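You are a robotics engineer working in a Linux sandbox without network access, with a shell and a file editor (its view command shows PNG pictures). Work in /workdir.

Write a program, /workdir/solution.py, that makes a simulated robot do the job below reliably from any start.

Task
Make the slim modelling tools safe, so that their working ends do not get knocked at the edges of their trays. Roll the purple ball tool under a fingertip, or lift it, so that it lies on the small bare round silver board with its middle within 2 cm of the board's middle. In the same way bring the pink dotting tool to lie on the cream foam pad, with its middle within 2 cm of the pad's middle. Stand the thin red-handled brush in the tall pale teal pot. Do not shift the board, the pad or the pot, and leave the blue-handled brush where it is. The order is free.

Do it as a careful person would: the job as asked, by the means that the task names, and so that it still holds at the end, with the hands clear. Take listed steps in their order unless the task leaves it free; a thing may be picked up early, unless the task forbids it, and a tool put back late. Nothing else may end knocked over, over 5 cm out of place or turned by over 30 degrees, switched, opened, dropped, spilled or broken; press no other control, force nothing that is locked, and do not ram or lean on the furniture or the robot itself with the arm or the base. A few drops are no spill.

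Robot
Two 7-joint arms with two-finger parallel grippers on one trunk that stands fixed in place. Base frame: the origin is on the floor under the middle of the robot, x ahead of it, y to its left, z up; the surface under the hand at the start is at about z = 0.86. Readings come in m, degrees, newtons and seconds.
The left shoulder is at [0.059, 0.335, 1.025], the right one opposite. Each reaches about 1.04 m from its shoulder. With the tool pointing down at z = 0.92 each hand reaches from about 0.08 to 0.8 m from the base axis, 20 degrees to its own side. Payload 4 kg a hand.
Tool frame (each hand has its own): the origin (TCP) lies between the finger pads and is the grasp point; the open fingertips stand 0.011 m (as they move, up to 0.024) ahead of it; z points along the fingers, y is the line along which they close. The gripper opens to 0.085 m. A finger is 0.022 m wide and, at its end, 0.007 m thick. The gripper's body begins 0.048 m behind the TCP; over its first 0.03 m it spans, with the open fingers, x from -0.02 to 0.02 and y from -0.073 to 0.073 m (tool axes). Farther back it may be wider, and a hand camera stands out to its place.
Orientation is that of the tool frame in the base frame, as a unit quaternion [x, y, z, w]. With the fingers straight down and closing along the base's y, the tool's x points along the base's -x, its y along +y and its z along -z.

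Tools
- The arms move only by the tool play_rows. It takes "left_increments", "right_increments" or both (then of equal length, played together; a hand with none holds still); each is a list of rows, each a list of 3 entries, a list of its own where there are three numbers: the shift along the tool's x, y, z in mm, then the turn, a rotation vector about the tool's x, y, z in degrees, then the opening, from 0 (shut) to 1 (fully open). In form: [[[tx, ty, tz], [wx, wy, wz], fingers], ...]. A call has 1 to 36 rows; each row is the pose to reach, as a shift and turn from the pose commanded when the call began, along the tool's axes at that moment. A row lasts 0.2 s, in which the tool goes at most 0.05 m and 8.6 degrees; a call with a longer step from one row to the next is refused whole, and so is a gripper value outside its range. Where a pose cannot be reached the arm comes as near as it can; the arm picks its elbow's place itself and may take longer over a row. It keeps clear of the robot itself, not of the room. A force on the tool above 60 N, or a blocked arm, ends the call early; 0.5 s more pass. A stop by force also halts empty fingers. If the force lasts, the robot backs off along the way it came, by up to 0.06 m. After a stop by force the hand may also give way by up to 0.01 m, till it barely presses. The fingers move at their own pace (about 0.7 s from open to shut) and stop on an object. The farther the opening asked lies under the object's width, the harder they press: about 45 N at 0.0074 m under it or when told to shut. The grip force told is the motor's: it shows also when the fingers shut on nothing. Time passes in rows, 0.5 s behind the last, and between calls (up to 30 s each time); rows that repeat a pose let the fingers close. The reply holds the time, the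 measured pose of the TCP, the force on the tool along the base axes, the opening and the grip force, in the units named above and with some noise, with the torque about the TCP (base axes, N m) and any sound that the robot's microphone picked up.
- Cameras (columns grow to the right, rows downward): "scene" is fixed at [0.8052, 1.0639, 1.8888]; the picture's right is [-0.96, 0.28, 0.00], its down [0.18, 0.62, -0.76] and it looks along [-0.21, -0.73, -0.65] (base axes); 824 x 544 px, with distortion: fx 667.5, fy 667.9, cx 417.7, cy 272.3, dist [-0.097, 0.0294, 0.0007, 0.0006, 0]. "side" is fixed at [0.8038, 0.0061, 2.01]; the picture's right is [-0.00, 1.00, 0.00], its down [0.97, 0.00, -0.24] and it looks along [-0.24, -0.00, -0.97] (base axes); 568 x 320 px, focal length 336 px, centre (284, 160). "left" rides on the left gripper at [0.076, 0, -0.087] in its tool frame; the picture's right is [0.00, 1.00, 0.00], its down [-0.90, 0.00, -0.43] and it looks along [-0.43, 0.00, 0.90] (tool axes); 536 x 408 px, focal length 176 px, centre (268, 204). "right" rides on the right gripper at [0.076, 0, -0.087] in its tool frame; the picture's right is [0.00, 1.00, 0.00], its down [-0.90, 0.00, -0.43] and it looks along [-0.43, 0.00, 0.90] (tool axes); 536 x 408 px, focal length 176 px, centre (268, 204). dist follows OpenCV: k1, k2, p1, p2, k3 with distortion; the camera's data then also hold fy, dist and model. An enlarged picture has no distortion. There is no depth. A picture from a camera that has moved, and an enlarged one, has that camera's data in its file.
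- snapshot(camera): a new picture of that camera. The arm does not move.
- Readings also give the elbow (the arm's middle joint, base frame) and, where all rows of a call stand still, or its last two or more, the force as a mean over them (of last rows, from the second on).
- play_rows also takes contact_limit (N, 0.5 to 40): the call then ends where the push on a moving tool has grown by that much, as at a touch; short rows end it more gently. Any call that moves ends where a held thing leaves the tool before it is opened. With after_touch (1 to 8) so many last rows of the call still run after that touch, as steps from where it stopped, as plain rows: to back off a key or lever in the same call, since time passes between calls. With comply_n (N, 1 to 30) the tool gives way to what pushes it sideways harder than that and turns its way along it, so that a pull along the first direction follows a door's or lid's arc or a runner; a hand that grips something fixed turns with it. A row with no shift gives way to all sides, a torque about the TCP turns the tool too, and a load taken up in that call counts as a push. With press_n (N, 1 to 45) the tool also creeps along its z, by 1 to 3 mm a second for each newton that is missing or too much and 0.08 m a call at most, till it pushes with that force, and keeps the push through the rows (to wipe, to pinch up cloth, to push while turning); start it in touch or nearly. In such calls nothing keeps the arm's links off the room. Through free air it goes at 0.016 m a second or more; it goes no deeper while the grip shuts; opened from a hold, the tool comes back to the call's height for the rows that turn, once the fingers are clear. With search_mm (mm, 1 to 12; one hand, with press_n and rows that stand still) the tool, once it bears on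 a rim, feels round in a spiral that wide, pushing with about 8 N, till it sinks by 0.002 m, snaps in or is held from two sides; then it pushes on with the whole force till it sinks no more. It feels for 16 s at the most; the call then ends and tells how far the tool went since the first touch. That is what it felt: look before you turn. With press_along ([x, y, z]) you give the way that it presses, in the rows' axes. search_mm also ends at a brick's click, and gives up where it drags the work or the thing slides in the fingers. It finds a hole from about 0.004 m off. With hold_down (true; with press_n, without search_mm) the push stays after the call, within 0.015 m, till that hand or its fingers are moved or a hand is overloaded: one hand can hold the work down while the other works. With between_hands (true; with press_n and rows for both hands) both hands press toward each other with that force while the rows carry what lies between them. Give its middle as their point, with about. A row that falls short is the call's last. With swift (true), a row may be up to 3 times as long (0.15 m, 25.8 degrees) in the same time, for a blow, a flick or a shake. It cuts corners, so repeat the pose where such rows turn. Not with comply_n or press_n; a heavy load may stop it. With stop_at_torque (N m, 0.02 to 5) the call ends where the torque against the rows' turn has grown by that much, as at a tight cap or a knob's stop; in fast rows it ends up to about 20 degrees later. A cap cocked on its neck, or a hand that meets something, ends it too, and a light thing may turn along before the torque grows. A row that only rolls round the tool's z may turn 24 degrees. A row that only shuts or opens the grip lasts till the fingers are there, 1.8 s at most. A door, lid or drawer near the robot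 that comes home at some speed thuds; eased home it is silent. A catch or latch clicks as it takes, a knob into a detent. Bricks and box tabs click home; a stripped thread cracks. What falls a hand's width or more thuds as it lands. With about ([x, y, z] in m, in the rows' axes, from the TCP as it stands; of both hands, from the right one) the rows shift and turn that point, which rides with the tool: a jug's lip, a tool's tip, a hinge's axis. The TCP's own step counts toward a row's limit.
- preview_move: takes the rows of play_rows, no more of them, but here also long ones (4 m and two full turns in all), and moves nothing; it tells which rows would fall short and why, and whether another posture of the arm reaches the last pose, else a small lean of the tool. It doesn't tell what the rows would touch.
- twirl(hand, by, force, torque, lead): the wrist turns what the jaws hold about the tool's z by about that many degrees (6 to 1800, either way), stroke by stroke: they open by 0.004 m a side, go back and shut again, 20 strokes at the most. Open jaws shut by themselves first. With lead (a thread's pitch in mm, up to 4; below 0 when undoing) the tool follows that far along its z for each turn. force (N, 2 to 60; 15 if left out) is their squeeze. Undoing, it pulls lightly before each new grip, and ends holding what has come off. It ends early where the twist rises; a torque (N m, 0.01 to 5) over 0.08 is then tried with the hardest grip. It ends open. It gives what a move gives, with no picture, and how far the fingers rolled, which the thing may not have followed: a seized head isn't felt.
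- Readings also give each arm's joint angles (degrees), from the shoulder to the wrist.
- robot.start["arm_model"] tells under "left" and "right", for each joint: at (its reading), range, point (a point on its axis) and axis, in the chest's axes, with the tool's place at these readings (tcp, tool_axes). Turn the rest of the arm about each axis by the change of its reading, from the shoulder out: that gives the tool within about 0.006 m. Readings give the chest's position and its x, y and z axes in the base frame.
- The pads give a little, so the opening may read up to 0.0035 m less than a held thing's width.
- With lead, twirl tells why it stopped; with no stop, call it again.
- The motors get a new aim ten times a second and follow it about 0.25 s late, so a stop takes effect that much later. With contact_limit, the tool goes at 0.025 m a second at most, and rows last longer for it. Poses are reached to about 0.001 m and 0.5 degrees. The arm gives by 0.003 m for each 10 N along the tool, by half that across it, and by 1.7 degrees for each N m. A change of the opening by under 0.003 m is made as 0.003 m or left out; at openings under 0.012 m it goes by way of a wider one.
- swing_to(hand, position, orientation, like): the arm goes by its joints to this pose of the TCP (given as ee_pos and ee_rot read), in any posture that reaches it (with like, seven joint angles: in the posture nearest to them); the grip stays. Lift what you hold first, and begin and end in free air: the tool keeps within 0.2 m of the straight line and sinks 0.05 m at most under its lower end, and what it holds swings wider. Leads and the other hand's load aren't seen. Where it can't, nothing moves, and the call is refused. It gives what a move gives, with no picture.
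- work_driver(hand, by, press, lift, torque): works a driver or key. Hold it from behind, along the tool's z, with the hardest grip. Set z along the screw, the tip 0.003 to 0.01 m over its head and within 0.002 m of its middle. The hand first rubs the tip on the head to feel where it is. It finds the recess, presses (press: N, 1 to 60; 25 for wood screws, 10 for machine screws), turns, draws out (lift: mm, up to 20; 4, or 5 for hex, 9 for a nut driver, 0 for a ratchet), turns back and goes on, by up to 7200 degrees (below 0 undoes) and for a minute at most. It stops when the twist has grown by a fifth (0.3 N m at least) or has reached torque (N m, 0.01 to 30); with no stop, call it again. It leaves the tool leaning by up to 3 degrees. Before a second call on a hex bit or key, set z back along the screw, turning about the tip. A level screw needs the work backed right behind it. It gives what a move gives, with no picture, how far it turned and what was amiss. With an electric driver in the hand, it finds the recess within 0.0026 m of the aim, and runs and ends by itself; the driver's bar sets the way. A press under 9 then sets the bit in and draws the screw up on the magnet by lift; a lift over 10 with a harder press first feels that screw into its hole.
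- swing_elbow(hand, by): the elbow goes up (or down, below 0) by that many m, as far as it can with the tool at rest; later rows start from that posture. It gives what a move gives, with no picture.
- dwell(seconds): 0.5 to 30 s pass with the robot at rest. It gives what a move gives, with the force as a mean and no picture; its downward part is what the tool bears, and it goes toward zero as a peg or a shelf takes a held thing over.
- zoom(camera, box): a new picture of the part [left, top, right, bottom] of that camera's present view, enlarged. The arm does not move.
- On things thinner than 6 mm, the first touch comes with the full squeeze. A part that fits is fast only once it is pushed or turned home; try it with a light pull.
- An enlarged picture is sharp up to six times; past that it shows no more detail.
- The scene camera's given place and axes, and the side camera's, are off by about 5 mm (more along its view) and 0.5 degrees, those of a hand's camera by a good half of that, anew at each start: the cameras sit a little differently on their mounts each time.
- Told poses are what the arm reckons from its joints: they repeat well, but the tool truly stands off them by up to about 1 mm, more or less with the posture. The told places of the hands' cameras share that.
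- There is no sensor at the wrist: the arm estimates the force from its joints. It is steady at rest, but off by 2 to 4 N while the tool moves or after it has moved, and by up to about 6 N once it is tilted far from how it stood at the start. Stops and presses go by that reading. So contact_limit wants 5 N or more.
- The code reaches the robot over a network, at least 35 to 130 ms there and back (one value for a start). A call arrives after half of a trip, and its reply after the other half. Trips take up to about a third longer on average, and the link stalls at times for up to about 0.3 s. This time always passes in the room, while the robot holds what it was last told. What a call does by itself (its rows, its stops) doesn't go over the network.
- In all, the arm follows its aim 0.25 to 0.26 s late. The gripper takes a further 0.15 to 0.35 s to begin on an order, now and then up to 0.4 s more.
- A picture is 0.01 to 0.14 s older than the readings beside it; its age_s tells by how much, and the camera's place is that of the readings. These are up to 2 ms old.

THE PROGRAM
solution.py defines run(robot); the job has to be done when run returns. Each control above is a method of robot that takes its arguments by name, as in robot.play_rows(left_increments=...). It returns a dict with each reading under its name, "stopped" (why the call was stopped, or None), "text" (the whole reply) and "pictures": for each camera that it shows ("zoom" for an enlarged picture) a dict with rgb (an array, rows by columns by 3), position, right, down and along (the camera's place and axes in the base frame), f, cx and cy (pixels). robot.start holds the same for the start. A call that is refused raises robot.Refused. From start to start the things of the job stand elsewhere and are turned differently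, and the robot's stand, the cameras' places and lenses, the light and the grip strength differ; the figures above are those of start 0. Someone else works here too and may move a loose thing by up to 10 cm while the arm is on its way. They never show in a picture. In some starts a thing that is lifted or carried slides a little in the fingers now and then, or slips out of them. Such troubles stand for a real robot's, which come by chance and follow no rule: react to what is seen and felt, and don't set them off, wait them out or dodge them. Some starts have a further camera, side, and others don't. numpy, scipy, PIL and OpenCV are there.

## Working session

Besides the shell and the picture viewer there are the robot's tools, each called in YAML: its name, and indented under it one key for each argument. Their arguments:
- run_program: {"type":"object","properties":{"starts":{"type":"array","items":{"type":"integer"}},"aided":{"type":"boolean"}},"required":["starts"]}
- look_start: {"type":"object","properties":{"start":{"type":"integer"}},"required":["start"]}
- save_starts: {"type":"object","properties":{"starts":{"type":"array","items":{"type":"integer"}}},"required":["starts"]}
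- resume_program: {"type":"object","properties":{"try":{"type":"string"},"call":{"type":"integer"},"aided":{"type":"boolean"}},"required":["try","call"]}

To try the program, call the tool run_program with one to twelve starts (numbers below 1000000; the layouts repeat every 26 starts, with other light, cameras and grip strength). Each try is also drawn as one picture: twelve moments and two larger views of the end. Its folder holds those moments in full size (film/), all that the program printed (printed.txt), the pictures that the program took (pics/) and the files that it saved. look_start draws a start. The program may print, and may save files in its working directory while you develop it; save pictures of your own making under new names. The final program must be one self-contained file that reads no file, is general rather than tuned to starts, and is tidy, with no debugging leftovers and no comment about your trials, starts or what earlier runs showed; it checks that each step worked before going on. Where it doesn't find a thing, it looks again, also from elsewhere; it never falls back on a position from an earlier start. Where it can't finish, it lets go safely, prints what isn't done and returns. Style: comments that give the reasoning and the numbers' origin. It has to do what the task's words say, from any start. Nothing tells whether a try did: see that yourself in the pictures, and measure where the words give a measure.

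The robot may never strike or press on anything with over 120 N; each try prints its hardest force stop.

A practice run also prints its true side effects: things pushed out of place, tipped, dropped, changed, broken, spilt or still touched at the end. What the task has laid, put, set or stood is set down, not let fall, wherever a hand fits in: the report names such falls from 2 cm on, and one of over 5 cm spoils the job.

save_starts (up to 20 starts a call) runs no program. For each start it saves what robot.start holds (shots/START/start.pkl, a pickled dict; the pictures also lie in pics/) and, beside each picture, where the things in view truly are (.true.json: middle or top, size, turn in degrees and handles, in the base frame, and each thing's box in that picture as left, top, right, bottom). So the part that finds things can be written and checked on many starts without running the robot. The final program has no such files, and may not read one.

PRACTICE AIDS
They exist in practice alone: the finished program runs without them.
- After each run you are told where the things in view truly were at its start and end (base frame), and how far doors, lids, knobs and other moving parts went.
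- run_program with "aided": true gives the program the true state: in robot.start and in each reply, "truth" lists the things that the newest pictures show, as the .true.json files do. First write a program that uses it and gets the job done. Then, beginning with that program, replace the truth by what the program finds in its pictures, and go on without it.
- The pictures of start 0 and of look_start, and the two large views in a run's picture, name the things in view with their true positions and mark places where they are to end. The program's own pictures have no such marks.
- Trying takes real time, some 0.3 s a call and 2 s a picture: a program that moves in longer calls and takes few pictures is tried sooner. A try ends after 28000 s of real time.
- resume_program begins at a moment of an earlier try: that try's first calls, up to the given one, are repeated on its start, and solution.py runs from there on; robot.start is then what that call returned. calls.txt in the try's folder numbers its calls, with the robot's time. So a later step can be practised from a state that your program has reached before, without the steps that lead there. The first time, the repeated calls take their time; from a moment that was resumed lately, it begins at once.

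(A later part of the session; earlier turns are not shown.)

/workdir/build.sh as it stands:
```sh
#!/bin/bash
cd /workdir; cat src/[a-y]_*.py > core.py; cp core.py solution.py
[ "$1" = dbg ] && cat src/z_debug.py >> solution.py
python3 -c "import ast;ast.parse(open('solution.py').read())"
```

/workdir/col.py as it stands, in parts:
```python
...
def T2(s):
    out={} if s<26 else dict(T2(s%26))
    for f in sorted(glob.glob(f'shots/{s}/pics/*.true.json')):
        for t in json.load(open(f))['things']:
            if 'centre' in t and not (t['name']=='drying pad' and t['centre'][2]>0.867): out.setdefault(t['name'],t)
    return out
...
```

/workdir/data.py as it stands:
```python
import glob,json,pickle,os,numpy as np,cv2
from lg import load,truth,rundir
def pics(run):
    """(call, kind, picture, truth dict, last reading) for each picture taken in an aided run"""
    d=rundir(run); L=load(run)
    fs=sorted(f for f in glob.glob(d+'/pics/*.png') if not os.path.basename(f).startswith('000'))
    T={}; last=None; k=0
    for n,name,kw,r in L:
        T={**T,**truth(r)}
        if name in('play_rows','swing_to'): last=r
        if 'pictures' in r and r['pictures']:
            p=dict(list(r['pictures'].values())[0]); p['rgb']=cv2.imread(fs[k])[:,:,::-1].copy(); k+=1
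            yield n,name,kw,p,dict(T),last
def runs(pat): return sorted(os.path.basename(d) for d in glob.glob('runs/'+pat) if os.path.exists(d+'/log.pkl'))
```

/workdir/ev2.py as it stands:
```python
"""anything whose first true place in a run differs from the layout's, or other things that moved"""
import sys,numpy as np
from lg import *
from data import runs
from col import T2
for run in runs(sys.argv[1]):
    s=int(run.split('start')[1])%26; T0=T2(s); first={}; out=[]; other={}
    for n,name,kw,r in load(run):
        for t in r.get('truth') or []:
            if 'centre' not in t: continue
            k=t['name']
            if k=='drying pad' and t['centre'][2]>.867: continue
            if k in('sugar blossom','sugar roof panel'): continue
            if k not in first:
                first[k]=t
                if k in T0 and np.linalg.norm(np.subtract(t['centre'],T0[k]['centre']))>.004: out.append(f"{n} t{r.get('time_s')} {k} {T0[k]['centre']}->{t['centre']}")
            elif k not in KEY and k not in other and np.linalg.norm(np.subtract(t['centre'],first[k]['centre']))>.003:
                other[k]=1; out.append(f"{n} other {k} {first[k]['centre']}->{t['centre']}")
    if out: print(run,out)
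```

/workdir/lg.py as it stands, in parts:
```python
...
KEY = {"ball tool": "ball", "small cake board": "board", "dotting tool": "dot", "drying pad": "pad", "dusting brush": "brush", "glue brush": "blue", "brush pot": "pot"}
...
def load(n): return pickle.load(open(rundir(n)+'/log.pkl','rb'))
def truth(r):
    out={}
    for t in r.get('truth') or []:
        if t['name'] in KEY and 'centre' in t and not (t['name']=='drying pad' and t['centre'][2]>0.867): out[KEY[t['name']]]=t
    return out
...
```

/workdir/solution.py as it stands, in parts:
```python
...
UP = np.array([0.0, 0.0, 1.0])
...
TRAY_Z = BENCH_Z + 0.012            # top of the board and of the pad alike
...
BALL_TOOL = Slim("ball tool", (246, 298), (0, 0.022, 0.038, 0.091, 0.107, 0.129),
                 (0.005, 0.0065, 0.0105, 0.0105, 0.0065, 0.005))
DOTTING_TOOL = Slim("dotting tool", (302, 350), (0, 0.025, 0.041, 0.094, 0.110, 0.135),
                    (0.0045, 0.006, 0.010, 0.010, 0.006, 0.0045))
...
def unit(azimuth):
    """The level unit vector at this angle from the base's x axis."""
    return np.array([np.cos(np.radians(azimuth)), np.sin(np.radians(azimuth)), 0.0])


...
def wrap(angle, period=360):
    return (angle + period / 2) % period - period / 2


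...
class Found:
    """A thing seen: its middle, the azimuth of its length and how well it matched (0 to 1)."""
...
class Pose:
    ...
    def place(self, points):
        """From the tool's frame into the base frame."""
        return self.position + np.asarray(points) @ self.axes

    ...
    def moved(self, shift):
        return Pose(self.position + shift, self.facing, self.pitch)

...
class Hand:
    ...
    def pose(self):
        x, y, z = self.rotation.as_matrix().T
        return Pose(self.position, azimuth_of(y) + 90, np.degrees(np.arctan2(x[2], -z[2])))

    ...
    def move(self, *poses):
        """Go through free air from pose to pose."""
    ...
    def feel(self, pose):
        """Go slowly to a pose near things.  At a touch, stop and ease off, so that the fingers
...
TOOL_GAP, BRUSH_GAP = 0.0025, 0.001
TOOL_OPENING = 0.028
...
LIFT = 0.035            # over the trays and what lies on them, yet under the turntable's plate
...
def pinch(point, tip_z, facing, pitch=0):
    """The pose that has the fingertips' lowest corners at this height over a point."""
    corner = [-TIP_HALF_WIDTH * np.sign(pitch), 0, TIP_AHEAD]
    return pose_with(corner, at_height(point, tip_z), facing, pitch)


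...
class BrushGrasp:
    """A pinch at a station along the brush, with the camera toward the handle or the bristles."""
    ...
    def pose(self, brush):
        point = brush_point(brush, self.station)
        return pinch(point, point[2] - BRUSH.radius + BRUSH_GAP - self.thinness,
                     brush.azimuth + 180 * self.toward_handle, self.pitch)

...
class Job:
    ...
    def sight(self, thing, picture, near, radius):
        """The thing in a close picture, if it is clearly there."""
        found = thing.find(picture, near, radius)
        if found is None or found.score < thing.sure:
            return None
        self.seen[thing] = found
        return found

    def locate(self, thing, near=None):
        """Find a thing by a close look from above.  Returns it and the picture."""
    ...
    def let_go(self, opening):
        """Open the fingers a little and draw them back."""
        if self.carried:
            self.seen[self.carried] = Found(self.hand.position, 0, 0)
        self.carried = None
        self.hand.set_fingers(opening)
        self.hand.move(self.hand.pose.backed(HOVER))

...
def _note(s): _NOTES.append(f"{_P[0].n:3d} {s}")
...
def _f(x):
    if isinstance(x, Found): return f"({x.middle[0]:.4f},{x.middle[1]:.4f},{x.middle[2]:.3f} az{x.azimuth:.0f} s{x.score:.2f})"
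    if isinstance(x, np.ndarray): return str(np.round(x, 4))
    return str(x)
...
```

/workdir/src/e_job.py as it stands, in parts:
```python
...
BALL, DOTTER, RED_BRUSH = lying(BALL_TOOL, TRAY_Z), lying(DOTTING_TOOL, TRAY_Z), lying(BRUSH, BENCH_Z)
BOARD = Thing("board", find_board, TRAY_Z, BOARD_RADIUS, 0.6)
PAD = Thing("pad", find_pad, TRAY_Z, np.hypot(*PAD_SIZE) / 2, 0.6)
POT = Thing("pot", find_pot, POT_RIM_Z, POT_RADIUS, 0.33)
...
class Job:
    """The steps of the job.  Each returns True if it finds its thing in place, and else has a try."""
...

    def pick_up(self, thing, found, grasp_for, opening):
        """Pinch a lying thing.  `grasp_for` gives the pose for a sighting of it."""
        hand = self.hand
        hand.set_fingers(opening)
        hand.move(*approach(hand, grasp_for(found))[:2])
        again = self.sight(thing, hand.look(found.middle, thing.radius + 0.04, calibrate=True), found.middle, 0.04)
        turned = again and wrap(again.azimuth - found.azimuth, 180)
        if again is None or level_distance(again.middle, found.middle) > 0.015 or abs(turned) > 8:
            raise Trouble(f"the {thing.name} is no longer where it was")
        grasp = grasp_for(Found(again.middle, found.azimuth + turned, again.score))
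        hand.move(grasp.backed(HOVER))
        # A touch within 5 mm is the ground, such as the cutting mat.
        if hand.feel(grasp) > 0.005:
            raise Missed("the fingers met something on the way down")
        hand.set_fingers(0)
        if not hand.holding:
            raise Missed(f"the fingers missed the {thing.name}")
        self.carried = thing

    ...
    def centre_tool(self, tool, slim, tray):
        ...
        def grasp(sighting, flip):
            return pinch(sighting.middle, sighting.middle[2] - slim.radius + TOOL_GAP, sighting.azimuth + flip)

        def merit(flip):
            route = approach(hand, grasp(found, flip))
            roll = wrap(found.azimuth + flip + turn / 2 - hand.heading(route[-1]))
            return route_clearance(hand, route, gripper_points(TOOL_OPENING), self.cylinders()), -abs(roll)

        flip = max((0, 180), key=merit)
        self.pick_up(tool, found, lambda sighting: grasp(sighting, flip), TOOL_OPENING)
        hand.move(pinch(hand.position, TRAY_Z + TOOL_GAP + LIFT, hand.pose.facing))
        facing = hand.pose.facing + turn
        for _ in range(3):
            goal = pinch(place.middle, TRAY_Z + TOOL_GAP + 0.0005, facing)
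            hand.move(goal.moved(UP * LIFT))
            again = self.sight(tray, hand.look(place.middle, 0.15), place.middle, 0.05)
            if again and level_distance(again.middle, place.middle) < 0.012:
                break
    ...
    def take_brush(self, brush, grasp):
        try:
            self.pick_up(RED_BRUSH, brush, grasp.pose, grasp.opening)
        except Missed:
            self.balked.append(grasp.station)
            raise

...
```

```bash
cd /workdir && python3 - <<'E'
def sub(f,a,b):
    s=open(f).read(); assert s.count(a)==1,(f,a,s.count(a)); open(f,'w').write(s.replace(a,b))
sub('src/e_job.py','''    def pick_up(self, thing, found, grasp_for, opening):
        """Pinch a lying thing.  `grasp_for` gives the pose for a sighting of it."""''','''    def pick_up(self, thing, found, grasp_for, opening, slack):
        """Pinch a lying thing.  `grasp_for` gives the pose for a sighting of it.  A touch up to
        `slack` short of that pose is taken to be the ground that the thing lies on."""''')
sub('src/e_job.py','''        # A touch within 5 mm is the ground, such as the cutting mat.
        if hand.feel(grasp) > 0.005:''','''        if hand.feel(grasp) > slack:''')
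sub('src/e_job.py','''        self.pick_up(tool, found, lambda sighting: grasp(sighting, flip), TOOL_OPENING)''','''        # It might lie on a tray that has not been seen yet, 12 mm higher than supposed.
        self.pick_up(tool, found, lambda sighting: grasp(sighting, flip), TOOL_OPENING, slack=0.015)''')
sub('src/e_job.py','''            self.pick_up(RED_BRUSH, brush, grasp.pose, grasp.opening)''','''            # The slack allows for the cutting mat, but not for the blue brush.
            self.pick_up(RED_BRUSH, brush, grasp.pose, grasp.opening, slack=0.005)''')
E
cat > src/z_fake.py <<'E'

# ===== staging: the first sighting of each tray, tool and the pot is displaced, as if it were moved afterwards =====
_rng = np.random.default_rng(int(_time.time()))
_loc = Job.locate; _done = {}
def _fake_locate(self, thing, near=None):
    found, picture = _loc(self, thing, near)
    _done[thing] = _done.get(thing, 0) + 1
    if _done[thing] == (2 if thing is POT else 1) and thing in (POT, BALL, RED_BRUSH):
        az = _rng.uniform(0, 360) if thing is not RED_BRUSH else _rng.uniform(60, 180)
        if thing is POT: az = _rng.uniform(90, 270)
        found.middle = found.middle + _rng.uniform(0.05, 0.10) * unit(az); _note(f"FAKE {thing.name} {_f(found)}")
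    return found, picture
Job.locate = _fake_locate
_pu = Job.pick_up
def _fake_pick(self, thing, *a, **k):
    _pu(self, thing, *a, **k)
    tray = {BALL: BOARD, DOTTER: PAD}.get(thing)
    if tray and tray not in _done:
        _done[tray] = 1
        self.seen[tray].middle += _rng.uniform(0.05, 0.10) * unit(_rng.uniform(0, 360)); _note(f"FAKE {tray.name} {_f(self.seen[tray])}")
Job.pick_up = _fake_pick
E
./build.sh dbg; cat src/z_fake.py >> solution.py; cat > res.py <<'E'
"""short verdicts from the last truth in aided runs"""
import sys,numpy as np
from lg import *
from data import runs
from col import T2
for run in runs(sys.argv[1]):
    T={}; T0=T2(int(run.split('start')[1])%26); T0={KEY[k]:v for k,v in T0.items() if k in KEY}
    for n,name,kw,r in load(run): T.update(truth(r))
    d=lambda a,b:round(1000*np.hypot(*np.subtract(a['centre'],b['centre'])[:2]))
    print(run,'ball',d(T['ball'],T['board']),'dot',d(T['dot'],T['pad']),'brush',d(T['brush'],T['pot']),T['brush']['centre'][2],'shifted',[d(T[k],T0[k]) for k in('board','pad','pot','blue') if k in T and k in T0],'calls',n)
E
python3 res.py '012_*'
```

```text
012_start27 ball 4 dot 1 brush 32 0.963 shifted [0, 0, 0] calls 119
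012_start28 ball 3 dot 2 brush 32 0.963 shifted [0, 0, 0] calls 93
012_start29 ball 4 dot 1 brush 32 0.962 shifted [0, 0, 0] calls 118
012_start30 ball 4 dot 3 brush 32 0.962 shifted [0, 0, 0, 0] calls 120
012_start31 ball 2 dot 5 brush 32 0.962 shifted [0, 0, 0] calls 94
012_start32 ball 3 dot 4 brush 32 0.963 shifted [0, 0, 0, 0] calls 120
012_start33 ball 1 dot 1 brush 33 0.962 shifted [0, 0, 0, 0] calls 119
012_start34 ball 1 dot 3 brush 32 0.962 shifted [0, 0, 0] calls 121
012_start37 ball 3 dot 2 brush 32 0.963 shifted [0, 0, 0, 0] calls 119
012_start40 ball 1 dot 3 brush 32 0.963 shifted [0, 0, 0] calls 119
012_start44 ball 3 dot 4 brush 32 0.962 shifted [0, 0, 0] calls 119
012_start50 ball 4 dot 4 brush 32 0.963 shifted [0, 0, 0] calls 119
```

run_program:
  starts: [52,55,58,61]
  aided: true

```text
start 52: the program ran to its end; ended at 245 s after 148 calls; force stops 0; side effects: none; picture: runs/013_start52/film.png
truly, at the start (base frame, m): ball tool middle [0.529, 0.396, 0.877], turned -40.0 degrees; small cake board middle [0.504, 0.365, 0.866], turned -40.0 degrees; dotting tool middle [0.505, 0.03, 0.877], turned -90.0 degrees; cream drying pad top [0.55, 0.03, 0.872], turned -90.0 degrees; dusting brush middle [0.79, -0.195, 0.865], turned 1.0 degrees; brush pot top [0.456, -0.37, 0.868], turned -10.0 degrees; brush pot middle [0.456, -0.37, 0.908], turned -10.0 degrees; drying pad middle [0.55, 0.03, 0.866], turned -90.0 degrees; sugar blossom middle [0.745, 0.285, 0.877], turned -90.0 degrees; glue brush middle [0.785, -0.235, 0.865], turned -2.0 degrees; sugar blossom middle [0.748, 0.318, 0.877], turned -67.0 degrees; sugar blossom middle [0.746, 0.351, 0.877], turned -44.0 degrees
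truly, at the end (base frame, m): ball tool middle [0.503, 0.368, 0.877], turned -40.0 degrees; small cake board middle [0.504, 0.365, 0.866], turned -40.0 degrees; dotting tool middle [0.549, 0.029, 0.877], turned -91.0 degrees; cream drying pad top [0.55, 0.03, 0.872], turned -90.0 degrees; dusting brush middle [0.462, -0.401, 0.963], turned -75.0 degrees; brush pot top [0.456, -0.37, 0.868], turned -10.0 degrees; brush pot middle [0.456, -0.37, 0.908], turned -10.0 degrees; display cake middle [0.805, -0.435, 0.992], turned -90.0 degrees; display board middle [0.805, -0.435, 0.937], turned -90.0 degrees; sugar blossom middle [0.746, 0.351, 0.877], turned -44.0 degrees; gum paste sheet middle [0.74, 0.56, 0.872]; turntable plate middle [0.805, -0.435, 0.925], turned to -0.0 degrees (shut 0.0, open 360.0); sponge middle [0.71, -0.64, 0.876]; sugar blossom middle [0.748, 0.318, 0.877], turned -67.0 degrees; sugar blossom middle [0.745, 0.285, 0.877], turned -90.0 degrees
truly, parts that move: turntable plate turns from 0 (shut) to 360 (open) degrees: -0 at the start, -0 to -0 on the way, -0 at the end
trying again, as the red brush is no longer where it was

start 55: the program ran to its end; ended at 275 s after 155 calls; force stops 0; side effects: none; picture: runs/013_start55/film.png
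truly, at the start (base frame, m): ball tool middle [0.543, 0.152, 0.877], turned 180.0 degrees; small cake board middle [0.542, 0.192, 0.866], turned 180.0 degrees; dotting tool middle [0.502, -0.099, 0.877], turned -90.0 degrees; cream drying pad top [0.5, -0.07, 0.872], turned -90.0 degrees; dusting brush middle [0.74, -0.295, 0.865], turned 1.0 degrees; brush pot top [0.494, -0.439, 0.868], turned -20.0 degrees; drying pad middle [0.5, -0.07, 0.866], turned -90.0 degrees; sugar blossom middle [0.695, 0.185, 0.877], turned -90.0 degrees; sugar blossom middle [0.698, 0.218, 0.877], turned -67.0 degrees; brush pot middle [0.494, -0.439, 0.908], turned -20.0 degrees; sugar blossom middle [0.696, 0.251, 0.877], turned -44.0 degrees; sugar bird middle [0.757, 0.193, 0.877], turned -82.0 degrees; drying pad middle [0.735, 0.245, 0.869], turned -94.0 degrees; sugar disc middle [0.76, 0.247, 0.876], turned -90.0 degrees; sugar roof panel middle [0.77, -0.07, 0.865], turned -90.0 degrees
truly, at the end (base frame, m): ball tool middle [0.545, 0.191, 0.877], turned 180.0 degrees; small cake board middle [0.542, 0.192, 0.866], turned 180.0 degrees; dotting tool middle [0.497, -0.071, 0.877], turned -90.0 degrees; cream drying pad top [0.5, -0.07, 0.872], turned -90.0 degrees; dusting brush middle [0.512, -0.412, 0.962], turned 57.0 degrees; brush pot top [0.494, -0.439, 0.868], turned -20.0 degrees; brush pot middle [0.494, -0.439, 0.908], turned -20.0 degrees; display cake middle [0.755, -0.535, 0.992], turned -90.0 degrees; gum paste sheet middle [0.69, 0.46, 0.872]; display board middle [0.755, -0.535, 0.937], turned -90.0 degrees; rolling board middle [0.695, 0.515, 0.865], turned -88.0 degrees; gum paste ball middle [0.7, 0.58, 0.884]; turntable plate middle [0.755, -0.535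, 0.925], turned to -0.0 degrees (shut 0.0, open 360.0); dried paste offcut middle [0.641, 0.674, 0.862], turned -55.0 degrees; sugar blossom middle [0.696, 0.251, 0.877], turned -44.0 degrees; cake turntable middle [0.755, -0.535, 0.888], turned -90.0 degrees
truly, parts that move: turntable plate turns from 0 (shut) to 360 (open) degrees: -0 at the start, -0 to -0 on the way, -0 at the end
trying again, as the ball tool is no longer where it was
trying again, as the red brush is no longer where it was

start 58: the program ran to its end; ended at 252 s after 156 calls; force stops 0; side effects: none; picture: runs/013_start58/film.png
truly, at the start (base frame, m): ball tool middle [0.495, 0.197, 0.877], turned -162.0 degrees; small cake board middle [0.481, 0.235, 0.866], turned -162.0 degrees; dotting tool middle [0.428, 0.015, 0.877], turned -90.0 degrees; cream drying pad top [0.45, 0.03, 0.872], turned -90.0 degrees; dusting brush middle [0.69, -0.195, 0.865], turned 1.0 degrees; brush pot top [0.324, -0.309, 0.868], turned -128.0 degrees; drying pad middle [0.45, 0.03, 0.866], turned -90.0 degrees; brush pot middle [0.324, -0.309, 0.908], turned -128.0 degrees; sugar blossom middle [0.645, 0.285, 0.877], turned -90.0 degrees; sugar blossom middle [0.648, 0.318, 0.877], turned -67.0 degrees; sugar blossom middle [0.646, 0.351, 0.877], turned -44.0 degrees; sugar bird middle [0.707, 0.293, 0.877], turned -82.0 degrees; sugar roof panel middle [0.72, 0.03, 0.865], turned -90.0 degrees; drying pad middle [0.685, 0.345, 0.869], turned -94.0 degrees; sugar disc middle [0.71, 0.347, 0.876], turned -90.0 degrees; sugar roof panel middle [0.71, -0.06, 0.865], turned -90.0 degrees
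truly, at the end (base frame, m): ball tool middle [0.482, 0.234, 0.877], turned -162.0 degrees; small cake board middle [0.481, 0.235, 0.866], turned -162.0 degrees; dotting tool middle [0.451, 0.029, 0.877], turned -90.0 degrees; cream drying pad top [0.45, 0.03, 0.872], turned -90.0 degrees; dusting brush middle [0.337, -0.338, 0.963], turned -63.0 degrees; brush pot top [0.324, -0.309, 0.868], turned -128.0 degrees; display cake middle [0.705, -0.435, 0.992], turned -90.0 degrees; brush pot middle [0.324, -0.309, 0.908], turned -128.0 degrees; display board middle [0.705, -0.435, 0.937], turned -90.0 degrees; turntable plate middle [0.705, -0.435, 0.925], turned to -0.0 degrees (shut 0.0, open 360.0); sugar blossom middle [0.646, 0.351, 0.877], turned -44.0 degrees; gum paste sheet middle [0.64, 0.56, 0.872]; sugar blossom middle [0.648, 0.318, 0.877], turned -67.0 degrees; sponge middle [0.61, -0.64, 0.876]; sugar blossom middle [0.645, 0.285, 0.877], turned -90.0 degrees; cake turntable middle [0.705, -0.435, 0.888], turned -90.0 degrees
truly, parts that move: turntable plate turns from 0 (shut) to 360 (open) degrees: -0 at the start, -0 to -0 on the way, -0 at the end
trying again, as the red brush is no longer where it was

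start 61: the program ran to its end; ended at 326 s after 207 calls; force stops 0; side effects: none; picture: runs/013_start61/film.png
truly, at the start (base frame, m): ball tool middle [0.53, 0.28, 0.877], turned -39.0 degrees; small cake board middle [0.506, 0.248, 0.866], turned -39.0 degrees; dotting tool middle [0.454, -0.005, 0.877], turned -90.0 degrees; cream drying pad top [0.5, 0.03, 0.872], turned -90.0 degrees; dusting brush middle [0.74, -0.195, 0.865], turned 1.0 degrees; brush pot top [0.368, -0.248, 0.868], turned -97.0 degrees; brush pot middle [0.368, -0.248, 0.908], turned -97.0 degrees; drying pad middle [0.5, 0.03, 0.866], turned -90.0 degrees; glue brush middle [0.735, -0.235, 0.865], turned -2.0 degrees; sugar roof panel middle [0.76, -0.06, 0.865], turned -90.0 degrees; sugar bird middle [0.757, 0.293, 0.877], turned -82.0 degrees; drying pad middle [0.735, 0.345, 0.869], turned -94.0 degrees; sugar disc middle [0.76, 0.347, 0.876], turned -90.0 degrees; sugar roof panel middle [0.77, 0.03, 0.865], turned -90.0 degrees; display cake middle [0.755, -0.435, 0.992], turned -90.0 degrees
truly, at the end (base frame, m): ball tool middle [0.504, 0.249, 0.877], turned -39.0 degrees; small cake board middle [0.506, 0.248, 0.866], turned -39.0 degrees; dotting tool middle [0.503, 0.032, 0.877], turned -91.0 degrees; cream drying pad top [0.5, 0.03, 0.872], turned -90.0 degrees; dusting brush middle [0.372, -0.216, 0.962], turned 83.0 degrees; brush pot top [0.368, -0.248, 0.868], turned -97.0 degrees; brush pot middle [0.368, -0.248, 0.908], turned -97.0 degrees; display cake middle [0.755, -0.435, 0.992], turned -90.0 degrees; display board middle [0.755, -0.435, 0.937], turned -90.0 degrees; turntable plate middle [0.755, -0.435, 0.925], turned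 to -0.0 degrees (shut 0.0, open 360.0); gum paste sheet middle [0.69, 0.56, 0.872]; sponge middle [0.66, -0.64, 0.876]; rolling board middle [0.695, 0.615, 0.865], turned -89.0 degrees; cake turntable middle [0.755, -0.435, 0.888], turned -90.0 degrees; drying pad middle [0.735, 0.345, 0.869], turned -94.0 degrees; sugar heart middle [0.762, 0.4, 0.876], turned -102.0 degrees
truly, parts that move: turntable plate turns from 0 (shut) to 360 (open) degrees: -0 at the start, -0 to -0 on the way, -0 at the end
trying again, as the ball tool is no longer where it was
  [58] STOP stopped in row 13 (left hand): the force on the tool changed by as much as was asked; the 
trying again, as the red brush is no longer where it was
trying again, as it slipped out of the fingers
trying again, as it slipped out of the fingers
```

```bash
cd /workdir && python3 ev.py '013_*' | cut -c1-300; python3 ev2.py '013_*'; python3 res.py '013_*'; cut -c1-110 runs/013_start61/notes.txt | head -48; python3 lg.py 013_start61 56 60 all | cut -c1-160; grep -A6 'FAKE pot' runs/013_start5*/notes.txt | cut -c6-120
```

```text
013_start52 123:brush slid [-3  0 -2] w0.0092->0.0092 z[0.974, 1.181]
013_start55 
013_start58 100:brush slid [3 0 0] w0.0094->0.0094 z[0.919, 0.931]
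013_start61 58:STOP stopped in row 13 (left hand): the force on the tool changed; 132:brush SLIP at z1.03 t213.4; 155:brush SLIP at z1.06 t245.8
013_start55 ['80 other lid [1.036, -0.359, 0.901]->[1.06, -0.298, 0.901]', '80 other gel colour pot [1.036, -0.359, 0.882]->[1.06, -0.298, 0.882]']
013_start61 ['80 other lid [1.036, -0.259, 0.901]->[1.06, -0.198, 0.901]']
013_start52 ball 3 dot 1 brush 32 0.963 shifted [0, 0, 0] calls 148
013_start55 ball 3 dot 3 brush 32 0.962 shifted [0, 0, 0] calls 155
013_start58 ball 1 dot 1 brush 32 0.963 shifted [0, 0, 0, 0] calls 156
013_start61 ball 2 dot 4 brush 32 0.962 shifted [0, 0, 0] calls 207
  7 sight ball tool (0.5353,0.2755,0.877 az321 s0.98)
  7 FAKE ball tool (0.5170,0.1907,0.877 az321 s0.98)
  7 sight board (0.5095,0.2462,0.872 az0 s0.91)
 11 finger_offset 3.0
 11 sight ball tool None
 15 sight ball tool (0.5353,0.2780,0.877 az141 s0.99)
 18 sight ball tool (0.5357,0.2783,0.877 az321 s0.98)
 18 sight board (0.5087,0.2498,0.872 az0 s0.90)
 22 finger_offset 3.3
 22 sight ball tool (0.5345,0.2771,0.877 az141 s0.96)
 25 FAKE board (0.4827,0.2066,0.872 az0 s0.90)
 28 sight board (0.5067,0.2456,0.872 az0 s0.83)
 30 sight board (0.5082,0.2471,0.872 az0 s0.84)
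 37 sight ball tool (0.5092,0.2478,0.877 az140 s0.98)
 37 sight board (0.5092,0.2493,0.872 az0 s0.90)
 40 sight dotting tool (0.4574,-0.0055,0.877 az90 s0.98)
 40 sight pad (0.5046,0.0260,0.872 az90 s0.80)
 44 finger_offset 2.8
 44 sight dotting tool (0.4548,-0.0071,0.877 az270 s0.98)
 47 FAKE pad (0.4746,-0.0612,0.872 az90 s0.80)
 50 sight pad None
 53 sight pad (0.4994,0.0243,0.872 az90 s0.72)
 55 sight pad (0.5016,0.0311,0.872 az90 s0.73)
 57 sight pad (0.5039,0.0288,0.872 az90 s0.78)
 65 sight dotting tool (0.5058,0.0329,0.877 az270 s0.98)
 65 sight pad (0.5058,0.0306,0.872 az90 s0.78)
 70 sight pot (0.3660,-0.2470,0.955 az0 s0.74)
 70 stands False
 74 sight red brush (0.7083,-0.1913,0.864 az361 s0.99)
 74 FAKE red brush (0.7335,-0.1257,0.864 az361 s0.99)
 75 turntable (0.7522,-0.4293,0.923 az0 s0.96)
 77 take BrushGrasp(station=0.13, toward_handle=False, pitch=20) clear 20 route [0.78 -0.13 0.92 f1] [0.78 -0.
 81 finger_offset -2.5
 81 sight red brush None
 85 sight pot (0.3670,-0.2490,0.955 az0 s0.74)
 85 FAKE pot (0.3308,-0.3055,0.955 az0 s0.74)
 85 stands False
 89 sight red brush (0.7087,-0.1933,0.864 az1 s0.99)
 92 sight red brush (0.7092,-0.1939,0.864 az361 s0.99)
 93 turntable (0.7537,-0.4308,0.923 az0 s0.96)
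 95 take BrushGrasp(station=0.13, toward_handle=False, pitch=10) clear 20 route [0.76 -0.19 0.92 f1] [0.76 -0.
 99 finger_offset -2.5
 99 sight red brush (0.7111,-0.1951,0.864 az1 s0.95)
113 sight pot (0.3668,-0.2485,0.955 az0 s0.50)
116 sight pot (0.3668,-0.2485,0.955 az0 s0.75)
116 stands False
120 sight red brush (0.4805,-0.2703,0.864 az105 s0.98)
121 turntable (0.7537,-0.4308,0.923 az0 s0.96)
 56 play_ l t100.8 p[0.501  0.0316 0.9338] w0.0097 F[0.4, 3.6, -2.0] | dot ((0.501, 0.034, 0.911), -90.0, 4)
 57 zoom l
 58 play_ l t105.0 p[0.5033 0.0299 0.899 ] w0.0097 F[2.1, 1.5, 1.1] feel STOP stopped in row 13 (left hand): the force on the tool changed by as much as was ask
 59 play_ l t106.1 p[0.5035 0.0299 0.9013] w0.0097 F[1.4, 1.2, -0.4] | dot ((0.503, 0.032, 0.879), -91.0, 5)
 60 play_ l t107.7 p[0.5035 0.0299 0.9013] w0.0205 F[1.4, 1.1, -0.4] | dot ((0.503, 0.032, 0.877), -91.0, 9)
013_start52/notes.txt: 74 FAKE pot (0.4347,-0.4490,0.955 az0 s0.71)
013_start52/notes.txt- 74 stands False
013_start52/notes.txt- 78 sight red brush (0.7616,-0.1965,0.864 az361 s0.99)
013_start52/notes.txt- 79 turntable (0.8035,-0.4350,0.923 az0 s0.94)
013_start52/notes.txt- 81 take BrushGrasp(station=0.13, toward_handle=False, pitch=20) clear 20 route [0.81 -0.20 0
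013_start52/notes.txt- 85 finger_offset -2.2
013_start52/notes.txt- 85 sight red brush (0.7612,-0.1963,0.864 az1 s0.96)

013_start55/notes.txt: 85 FAKE pot (0.4686,-0.4957,0.955 az0 s0.61)
013_start55/notes.txt- 85 stands False
013_start55/notes.txt- 89 sight red brush (0.7076,-0.2951,0.864 az361 s0.99)
013_start55/notes.txt- 90 turntable (0.7523,-0.5333,0.923 az0 s0.96)
013_start55/notes.txt- 92 take BrushGrasp(station=0.13, toward_handle=False, pitch=10) clear 20 route [0.76 -0.29 0
013_start55/notes.txt- 96 finger_offset 0.0
013_start55/notes.txt- 96 sight red brush (0.7096,-0.2952,0.864 az1 s0.94)

013_start58/notes.txt: 79 FAKE pot (0.3206,-0.2410,0.955 az0 s0.68)
013_start58/notes.txt- 79 stands False
013_start58/notes.txt- 83 sight red brush (0.6597,-0.1940,0.864 az1 s0.98)
013_start58/notes.txt- 86 sight red brush (0.6595,-0.1942,0.864 az361 s0.99)
013_start58/notes.txt- 87 turntable (0.7062,-0.4326,0.923 az0 s0.81)
013_start58/notes.txt- 89 take BrushGrasp(station=0.13, toward_handle=False, pitch=0) clear 20 route [0.71 -0.19 0.
013_start58/notes.txt- 93 finger_offset 0.8
```

```bash
cd /workdir && cat > src/z_stage.py <<'E'

# ===== staging: the robot first lays the three things in awkward places =====
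_rng = np.random.default_rng(int(_time.time()))
_st = Job.see_through; _state = {}
def _stage(job):
    for tool, slim, tray in ((BALL, BALL_TOOL, BOARD), (DOTTER, DOTTING_TOOL, PAD)):
        found, picture = job.locate(tool); place = job.sight(tray, picture, found.middle, .08); hand = job.hand
        az = wrap(found.azimuth, 180)
        job.pick_up(tool, found, lambda s: pinch(s.middle, TRAY_Z + TOOL_GAP, az + wrap(s.azimuth - az, 180)), TOOL_OPENING, .015)
        hand.move(hand.pose.moved(UP * LIFT))
        if tool is BALL:
            d = _rng.choice([75, 100, -60]); r = _rng.uniform(.085, .115); target = place.middle + r * unit(d); facing = wrap(d + _rng.choice([0, 45, 90]), 180)
        else:
            r = _rng.uniform(.07, .10); target = place.middle + r * unit(_rng.choice([0, 180])); facing = _rng.choice([0, 40, 80])
        _note(f"STAGE {tool.name} r {r:.3f} facing {facing}")
        hand.move(pinch(target, TRAY_Z + LIFT, facing)); hand.feel(pinch(target, TRAY_Z + .003, facing)); job.let_go(.02); job.seen[tool] = found
    brush, picture = job.locate(RED_BRUSH); hand = job.hand
    g = BrushGrasp(.13, abs(wrap(brush.azimuth)) > 90, 10)
    job.take_brush2 = job.pick_up(RED_BRUSH, brush, g.pose, g.opening, .005)
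    new = Found(brush.middle + _rng.uniform(.03, .09) * unit(_rng.uniform(90, 150)), brush.azimuth + _rng.uniform(-40, 40), 0)
    _note(f"STAGE brush {_f(new)}")
    hand.move(hand.pose.moved(UP * LIFT), g.pose(new).moved(UP * LIFT)); hand.feel(g.pose(new).moved(UP * .008)); job.let_go(.02)
    job.seen.clear()
def _see(self, step):
    if not _state:
        _state[1] = 1; _stage(self); _note("STAGED")
    return _st(self, step)
Job.see_through = _see
_sr = standing_routes
def standing_routes(hand, brush, grasp, pot, cylinders):
    if 2 not in _state:
        _state[2] = 1; pot.middle += _rng.uniform(0.05, 0.10) * unit(_rng.uniform(60, 300)); _note(f"FAKE pot {_f(pot)}")
    return _sr(hand, brush, grasp, pot, cylinders)
E
./build.sh dbg; cat src/z_stage.py >> solution.py
```

```text
(no output)
```

run_program:
  starts: [52,55,58,64,65,68]
  aided: true

```text
start 52: the program ran to its end; ended at 112 s after 48 calls; force stops 0; side effects: brush red is still touched; picture: runs/014_start52/film.png
truly, at the start (base frame, m): ball tool middle [0.529, 0.396, 0.877], turned -40.0 degrees; small cake board middle [0.504, 0.365, 0.866], turned -40.0 degrees; dotting tool middle [0.505, 0.03, 0.877], turned -90.0 degrees; cream drying pad top [0.55, 0.03, 0.872], turned -90.0 degrees; dusting brush middle [0.79, -0.195, 0.865], turned 1.0 degrees; brush pot top [0.456, -0.37, 0.868], turned -10.0 degrees; brush pot middle [0.456, -0.37, 0.908], turned -10.0 degrees; drying pad middle [0.55, 0.03, 0.866], turned -90.0 degrees; sugar blossom middle [0.745, 0.285, 0.877], turned -90.0 degrees; glue brush middle [0.785, -0.235, 0.865], turned -2.0 degrees; sugar blossom middle [0.748, 0.318, 0.877], turned -67.0 degrees; sugar blossom middle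 [0.746, 0.351, 0.877], turned -44.0 degrees
truly, at the end (base frame, m): ball tool middle [0.531, 0.465, 0.872], turned 76.0 degrees; small cake board middle [0.504, 0.365, 0.866], turned -40.0 degrees; dotting tool middle [0.637, 0.03, 0.874], turned -1.0 degrees; cream drying pad top [0.55, 0.03, 0.872], turned -90.0 degrees; dusting brush middle [0.789, -0.195, 0.873], turned 1.0 degrees; brush pot top [0.456, -0.37, 0.868], turned -10.0 degrees; glue brush middle [0.785, -0.235, 0.865], turned -2.0 degrees; sugar roof panel middle [0.81, -0.06, 0.865], turned -90.0 degrees; sugar base plate middle [0.915, -0.065, 0.865], turned -86.0 degrees; tumbler middle [0.99, -0.215, 0.899], turned -90.0 degrees; sugar roof panel middle [0.82, 0.03, 0.865], turned -90.0 degrees; petal dust pan middle [1.015, -0.305, 0.867], turned -90.0 degrees; cake turntable middle [0.805, -0.435, 0.888], turned -90.0 degrees; turntable plate middle [0.805, -0.435, 0.925], turned to -0.0 degrees (shut 0.0, open 360.0); display board middle [0.805, -0.435, 0.937], turned -90.0 degrees; display cake middle [0.805, -0.435, 0.992], turned -90.0 degrees
truly, parts that move: turntable plate turns from 0 (shut) to 360 (open) degrees: -0 at the start, -0 to -0 on the way, -0 at the end
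CRASH e_through(step) for name, step in steps.items()}
                   ~~~~~~~~~~~~~~~^^^^^^
  File "solution.py", line 1269, in _see
    _state[1] = 1; _stage(self); _note("STAGED")
                   ~~~~~~^^^^^^
  File "solution.py", line 1265, in _stage
    hand.move(hand.pose.moved(UP * LIFT), g.pose(new).moved(UP * LIFT)); hand.feel(g.pose(new).moved(UP * .008)); job.let_go(.02)
    ~~~~~~~~~^^^^^^^^^^^^^^^^^^^^^^^^^^^^^^^^^^^^^^^^^^^^^^^^^^^^^^^^^^
  File "solution.py", line 530, in move
    raise Trouble("the arm could not reach a pose")
<run_path>.Trouble: the arm could not reach a pose

start 55: the program ran to its end; ended at 488 s after 237 calls; force stops 0; side effects: none; picture: runs/014_start55/film.png
truly, at the start (base frame, m): ball tool middle [0.543, 0.152, 0.877], turned 180.0 degrees; small cake board middle [0.542, 0.192, 0.866], turned 180.0 degrees; dotting tool middle [0.502, -0.099, 0.877], turned -90.0 degrees; cream drying pad top [0.5, -0.07, 0.872], turned -90.0 degrees; dusting brush middle [0.74, -0.295, 0.865], turned 1.0 degrees; brush pot top [0.494, -0.439, 0.868], turned -20.0 degrees; drying pad middle [0.5, -0.07, 0.866], turned -90.0 degrees; sugar blossom middle [0.695, 0.185, 0.877], turned -90.0 degrees; sugar blossom middle [0.698, 0.218, 0.877], turned -67.0 degrees; brush pot middle [0.494, -0.439, 0.908], turned -20.0 degrees; sugar blossom middle [0.696, 0.251, 0.877], turned -44.0 degrees; sugar bird middle [0.757, 0.193, 0.877], turned -82.0 degrees; drying pad middle [0.735, 0.245, 0.869], turned -94.0 degrees; sugar disc middle [0.76, 0.247, 0.876], turned -90.0 degrees; sugar roof panel middle [0.77, -0.07, 0.865], turned -90.0 degrees
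truly, at the end (base frame, m): ball tool middle [0.544, 0.196, 0.877], turned -105.0 degrees; small cake board middle [0.542, 0.192, 0.866], turned 180.0 degrees; dotting tool middle [0.495, -0.073, 0.877], turned -91.0 degrees; cream drying pad top [0.5, -0.071, 0.872], turned -90.0 degrees; dusting brush middle [0.512, -0.412, 0.962], turned 59.0 degrees; brush pot top [0.494, -0.439, 0.868], turned -20.0 degrees; brush pot middle [0.494, -0.439, 0.908], turned -20.0 degrees; display cake middle [0.755, -0.535, 0.992], turned -90.0 degrees; gum paste sheet middle [0.69, 0.46, 0.872]; display board middle [0.755, -0.535, 0.937], turned -90.0 degrees; rolling board middle [0.695, 0.515, 0.865], turned -88.0 degrees; gum paste ball middle [0.7, 0.58, 0.884]; turntable plate middle [0.755, -0.535, 0.925], turned to -0.0 degrees (shut 0.0, open 360.0); dried paste offcut middle [0.641, 0.674, 0.862], turned -55.0 degrees; sugar blossom middle [0.696, 0.251, 0.877], turned -44.0 degrees; cake turntable middle [0.755, -0.535, 0.888], turned -90.0 degrees
truly, parts that move: turntable plate turns from 0 (shut) to 360 (open) degrees: -0 at the start, -0 to -0 on the way, -0 at the end; kitchen scale tare button slides from 0 (shut) to 2 (open) mm: -0 at the start, -0 to -0 on the way, -0 at the end
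trying again, as the pot was not found

start 58: the program ran to its end; ended at 378 s after 210 calls; force stops 0; side effects: none; picture: runs/014_start58/film.png
truly, at the start (base frame, m): ball tool middle [0.495, 0.197, 0.877], turned -162.0 degrees; small cake board middle [0.481, 0.235, 0.866], turned -162.0 degrees; dotting tool middle [0.428, 0.015, 0.877], turned -90.0 degrees; cream drying pad top [0.45, 0.03, 0.872], turned -90.0 degrees; dusting brush middle [0.69, -0.195, 0.865], turned 1.0 degrees; brush pot top [0.324, -0.309, 0.868], turned -128.0 degrees; drying pad middle [0.45, 0.03, 0.866], turned -90.0 degrees; brush pot middle [0.324, -0.309, 0.908], turned -128.0 degrees; sugar blossom middle [0.645, 0.285, 0.877], turned -90.0 degrees; sugar blossom middle [0.648, 0.318, 0.877], turned -67.0 degrees; sugar blossom middle [0.646, 0.351, 0.877], turned -44.0 degrees; sugar bird middle [0.707, 0.293, 0.877], turned -82.0 degrees; sugar roof panel middle [0.72, 0.03, 0.865], turned -90.0 degrees; drying pad middle [0.685, 0.345, 0.869], turned -94.0 degrees; sugar disc middle [0.71, 0.347, 0.876], turned -90.0 degrees; sugar roof panel middle [0.71, -0.06, 0.865], turned -90.0 degrees
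truly, at the end (base frame, m): ball tool middle [0.483, 0.234, 0.877], turned 127.0 degrees; small cake board middle [0.481, 0.235, 0.866], turned -162.0 degrees; dotting tool middle [0.451, 0.029, 0.877], turned 90.0 degrees; cream drying pad top [0.45, 0.03, 0.872], turned -90.0 degrees; dusting brush middle [0.327, -0.277, 0.962], turned 86.0 degrees; brush pot top [0.324, -0.309, 0.868], turned -128.0 degrees; display cake middle [0.705, -0.435, 0.992], turned -90.0 degrees; brush pot middle [0.324, -0.309, 0.908], turned -128.0 degrees; display board middle [0.705, -0.435, 0.937], turned -90.0 degrees; turntable plate middle [0.705, -0.435, 0.925], turned to -0.0 degrees (shut 0.0, open 360.0); sugar blossom middle [0.646, 0.351, 0.877], turned -44.0 degrees; gum paste sheet middle [0.64, 0.56, 0.872]; sugar blossom middle [0.648, 0.318, 0.877], turned -67.0 degrees; sponge middle [0.61, -0.64, 0.876]; sugar blossom middle [0.645, 0.285, 0.877], turned -90.0 degrees; cake turntable middle [0.705, -0.435, 0.888], turned -90.0 degrees
truly, parts that move: turntable plate turns from 0 (shut) to 360 (open) degrees: -0 at the start, -0 to -0 on the way, -0 at the end
trying again, as it slipped out of the fingers

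start 64: the program ran to its end; ended at 862 s after 526 calls; force stops 0; side effects: none; picture: runs/014_start64/film.png
truly, at the start (base frame, m): ball tool middle [0.443, 0.344, 0.877], turned -78.0 degrees; small cake board middle [0.404, 0.334, 0.866], turned -78.0 degrees; dotting tool middle [0.405, -0.02, 0.877], turned -90.0 degrees; cream drying pad top [0.45, -0.02, 0.872], turned -90.0 degrees; dusting brush middle [0.69, -0.245, 0.865], turned 1.0 degrees; brush pot top [0.409, -0.37, 0.868], turned 161.0 degrees; brush pot middle [0.409, -0.37, 0.908], turned 161.0 degrees; drying pad middle [0.45, -0.02, 0.866], turned -90.0 degrees; sugar blossom middle [0.645, 0.235, 0.877], turned -90.0 degrees; sugar blossom middle [0.648, 0.268, 0.877], turned -67.0 degrees; sugar blossom middle [0.646, 0.301, 0.877], turned -44.0 degrees; glue brush middle [0.685, -0.285, 0.865], turned -2.0 degrees; sugar perch middle [0.652, 0.345, 0.88], turned -90.0 degrees; sugar roof panel middle [0.71, -0.11, 0.865], turned -90.0 degrees; sugar bird middle [0.707, 0.243, 0.877], turned -82.0 degrees; drying pad middle [0.685, 0.295, 0.869], turned -94.0 degrees
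truly, at the end (base frame, m): ball tool middle [0.451, 0.255, 0.865], turned 30.0 degrees; small cake board middle [0.404, 0.334, 0.866], turned -77.0 degrees; dotting tool middle [0.451, -0.023, 0.877], turned 90.0 degrees; cream drying pad top [0.45, -0.02, 0.872], turned -90.0 degrees; dusting brush middle [0.429, -0.345, 0.962], turned 57.0 degrees; brush pot top [0.409, -0.37, 0.868], turned 161.0 degrees; brush pot middle [0.409, -0.37, 0.908], turned 161.0 degrees; display cake middle [0.705, -0.485, 0.992], turned -90.0 degrees; display board middle [0.705, -0.485, 0.937], turned -90.0 degrees; turntable plate middle [0.705, -0.485, 0.925], turned to -0.0 degrees (shut 0.0, open 360.0); gum paste sheet middle [0.64, 0.51, 0.872]; sugar perch middle [0.652, 0.345, 0.88], turned -90.0 degrees; rolling board middle [0.645, 0.565, 0.865], turned -89.0 degrees; sugar blossom middle [0.646, 0.301, 0.877], turned -44.0 degrees; cake turntable middle [0.705, -0.485, 0.888], turned -90.0 degrees; gum paste ball middle [0.65, 0.63, 0.884]
truly, parts that move: turntable plate turns from 0 (shut) to 360 (open) degrees: -0 at the start, -0 to -0 on the way, -0 at the end
OP stopped in row 14 (left hand): the force on the tool changed by as much as was asked; the 
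trying again, as the fingers missed the ball tool
  [204] STOP stopped in row 13 (left hand): the force on the tool changed by as much as was asked; the 
trying again, as the fingers missed the ball tool
  [219] STOP stopped in row 13 (left hand): the force on the tool changed by as much as was asked; the 
trying again, as the fingers missed the ball tool
  [234] STOP stopped in row 14 (left hand): the force on the tool changed by as much as was asked; the 
trying again, as the fingers missed the ball tool
  [348] STOP stopped in row 13 (left hand): the force on the tool changed by as much as was asked; the 
trying again, as the fingers missed the ball tool
  [363] STOP stopped in row 14 (left hand): the force on the tool changed by as much as was asked; the 
trying again, as the fingers missed the ball tool
  [378] STOP stopped in row 14 (left hand): the force on the tool changed by as much as was asked; the 
trying again, as the fingers missed the ball tool
  [393] STOP stopped in row 13 (left hand): the force on the tool changed by as much as was asked; the 
trying again, as the fingers missed the ball tool
  [408] STOP stopped in row 14 (left hand): the force on the tool changed by as much as was asked; the 
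trying again, as the fingers missed the ball tool
  [423] STOP stopped in row 14 (left hand): the force on the tool changed by as much as was asked; the 
trying again, as the fingers missed the ball tool
  [438] STOP stopped in row 14 (left hand): the force on the tool changed by as much as was asked; the 
trying again, as the fingers missed the ball tool
  [453] STOP stopped in row 14 (left hand): the force on the tool changed by as much as was asked; the 
trying again, as the fingers missed the ball tool
  [468] STOP stopped in row 13 (left hand): the force on the tool changed by as much as was asked; the 
trying again, as the fingers missed the ball tool
  [483] STOP stopped in row 14 (left hand): the force on the tool changed by as much as was asked; the 
trying again, as the fingers missed the ball tool
  [498] STOP stopped in row 14 (left hand): the force on the tool changed by as much as was asked; the 
trying again, as the fingers missed the ball tool
  [513] STOP stopped in row 13 (left hand): the force on the tool changed by as much as was asked; the 
trying again, as the fingers missed the ball tool
NOT DONE: centring the ball tool on its board

start 65: the program ran to its end; ended at 344 s after 186 calls; force stops 0; side effects: none; picture: runs/014_start65/film.png
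truly, at the start (base frame, m): ball tool middle [0.426, 0.34, 0.877], turned 37.0 degrees; small cake board middle [0.451, 0.309, 0.866], turned 37.0 degrees; dotting tool middle [0.394, 0.007, 0.877], turned -90.0 degrees; cream drying pad top [0.45, 0.03, 0.872], turned -90.0 degrees; dusting brush middle [0.69, -0.195, 0.865], turned 1.0 degrees; brush pot top [0.396, -0.271, 0.868], turned 65.0 degrees; brush pot middle [0.396, -0.271, 0.908], turned 65.0 degrees; drying pad middle [0.45, 0.03, 0.866], turned -90.0 degrees; sugar roof panel middle [0.71, -0.06, 0.865], turned -90.0 degrees; glue brush middle [0.685, -0.235, 0.865], turned -2.0 degrees; sugar blossom middle [0.645, 0.285, 0.877], turned -90.0 degrees; sugar blossom middle [0.648, 0.318, 0.877], turned -67.0 degrees; sugar roof panel middle [0.72, 0.03, 0.865], turned -90.0 degrees; sugar blossom middle [0.646, 0.351, 0.877], turned -44.0 degrees; display cake middle [0.705, -0.435, 0.992], turned -90.0 degrees; sugar bird middle [0.707, 0.293, 0.877], turned -82.0 degrees
truly, at the end (base frame, m): ball tool middle [0.452, 0.309, 0.877], turned 75.0 degrees; small cake board middle [0.451, 0.309, 0.866], turned 37.0 degrees; dotting tool middle [0.448, 0.027, 0.877], turned 88.0 degrees; cream drying pad top [0.45, 0.029, 0.872], turned -90.0 degrees; dusting brush middle [0.408, -0.241, 0.963], turned 73.0 degrees; brush pot top [0.396, -0.271, 0.868], turned 65.0 degrees; display cake middle [0.705, -0.435, 0.992], turned -90.0 degrees; brush pot middle [0.396, -0.271, 0.908], turned 65.0 degrees; display board middle [0.705, -0.435, 0.937], turned -90.0 degrees; turntable plate middle [0.705, -0.435, 0.925], turned to -0.0 degrees (shut 0.0, open 360.0); sugar blossom middle [0.646, 0.351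, 0.877], turned -44.0 degrees; gum paste sheet middle [0.64, 0.56, 0.872]; sugar blossom middle [0.648, 0.318, 0.877], turned -67.0 degrees; sponge middle [0.61, -0.64, 0.876]; sugar blossom middle [0.645, 0.285, 0.877], turned -90.0 degrees; cake turntable middle [0.705, -0.435, 0.888], turned -90.0 degrees
truly, parts that move: turntable plate turns from 0 (shut) to 360 (open) degrees: -0 at the start, -0 to -0 on the way, -0 at the end

start 68: the program ran to its end; ended at 324 s after 185 calls; force stops 0; side effects: none; picture: runs/014_start68/film.png
truly, at the start (base frame, m): ball tool middle [0.466, 0.287, 0.877], turned 168.0 degrees; small cake board middle [0.473, 0.326, 0.866], turned 168.0 degrees; dotting tool middle [0.449, -0.077, 0.877], turned -90.0 degrees; cream drying pad top [0.5, -0.07, 0.872], turned -90.0 degrees; dusting brush middle [0.74, -0.295, 0.865], turned 1.0 degrees; brush pot top [0.371, -0.265, 0.868], turned -2.0 degrees; brush pot middle [0.371, -0.265, 0.908], turned -2.0 degrees; drying pad middle [0.5, -0.07, 0.866], turned -90.0 degrees; sugar bird middle [0.757, 0.193, 0.877], turned -82.0 degrees; drying pad middle [0.735, 0.245, 0.869], turned -94.0 degrees; sugar disc middle [0.76, 0.247, 0.876], turned -90.0 degrees
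truly, at the end (base frame, m): ball tool middle [0.474, 0.329, 0.877], turned -107.0 degrees; small cake board middle [0.473, 0.326, 0.866], turned 168.0 degrees; dotting tool middle [0.498, -0.074, 0.877], turned -91.0 degrees; cream drying pad top [0.5, -0.072, 0.872], turned -90.0 degrees; dusting brush middle [0.382, -0.295, 0.963], turned -65.0 degrees; brush pot top [0.371, -0.265, 0.868], turned -2.0 degrees; brush pot middle [0.371, -0.265, 0.908], turned -2.0 degrees; display cake middle [0.755, -0.535, 0.992], turned -90.0 degrees; gum paste sheet middle [0.69, 0.46, 0.872]; rolling board middle [0.695, 0.515, 0.865], turned -89.0 degrees; display board middle [0.755, -0.535, 0.937], turned -90.0 degrees; gum paste ball middle [0.7, 0.58, 0.884]; turntable plate middle [0.755, -0.535, 0.925], turned to -0.0 degrees (shut 0.0, open 360.0); dried paste offcut middle [0.641, 0.674, 0.862], turned -55.0 degrees; cake turntable middle [0.755, -0.535, 0.888], turned -90.0 degrees; kitchen scale tare button middle [0.624, 0.73, 0.879], slid to -0.0 (shut 0.0, open 0.002)
truly, parts that move: kitchen scale tare button slides from 0 (shut) to 2 (open) mm: -0 at the start, -0 to -0 on the way, -0 at the end; turntable plate turns from 0 (shut) to 360 (open) degrees: -0 at the start, -0 to -0 on the way, -0 at the end
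```

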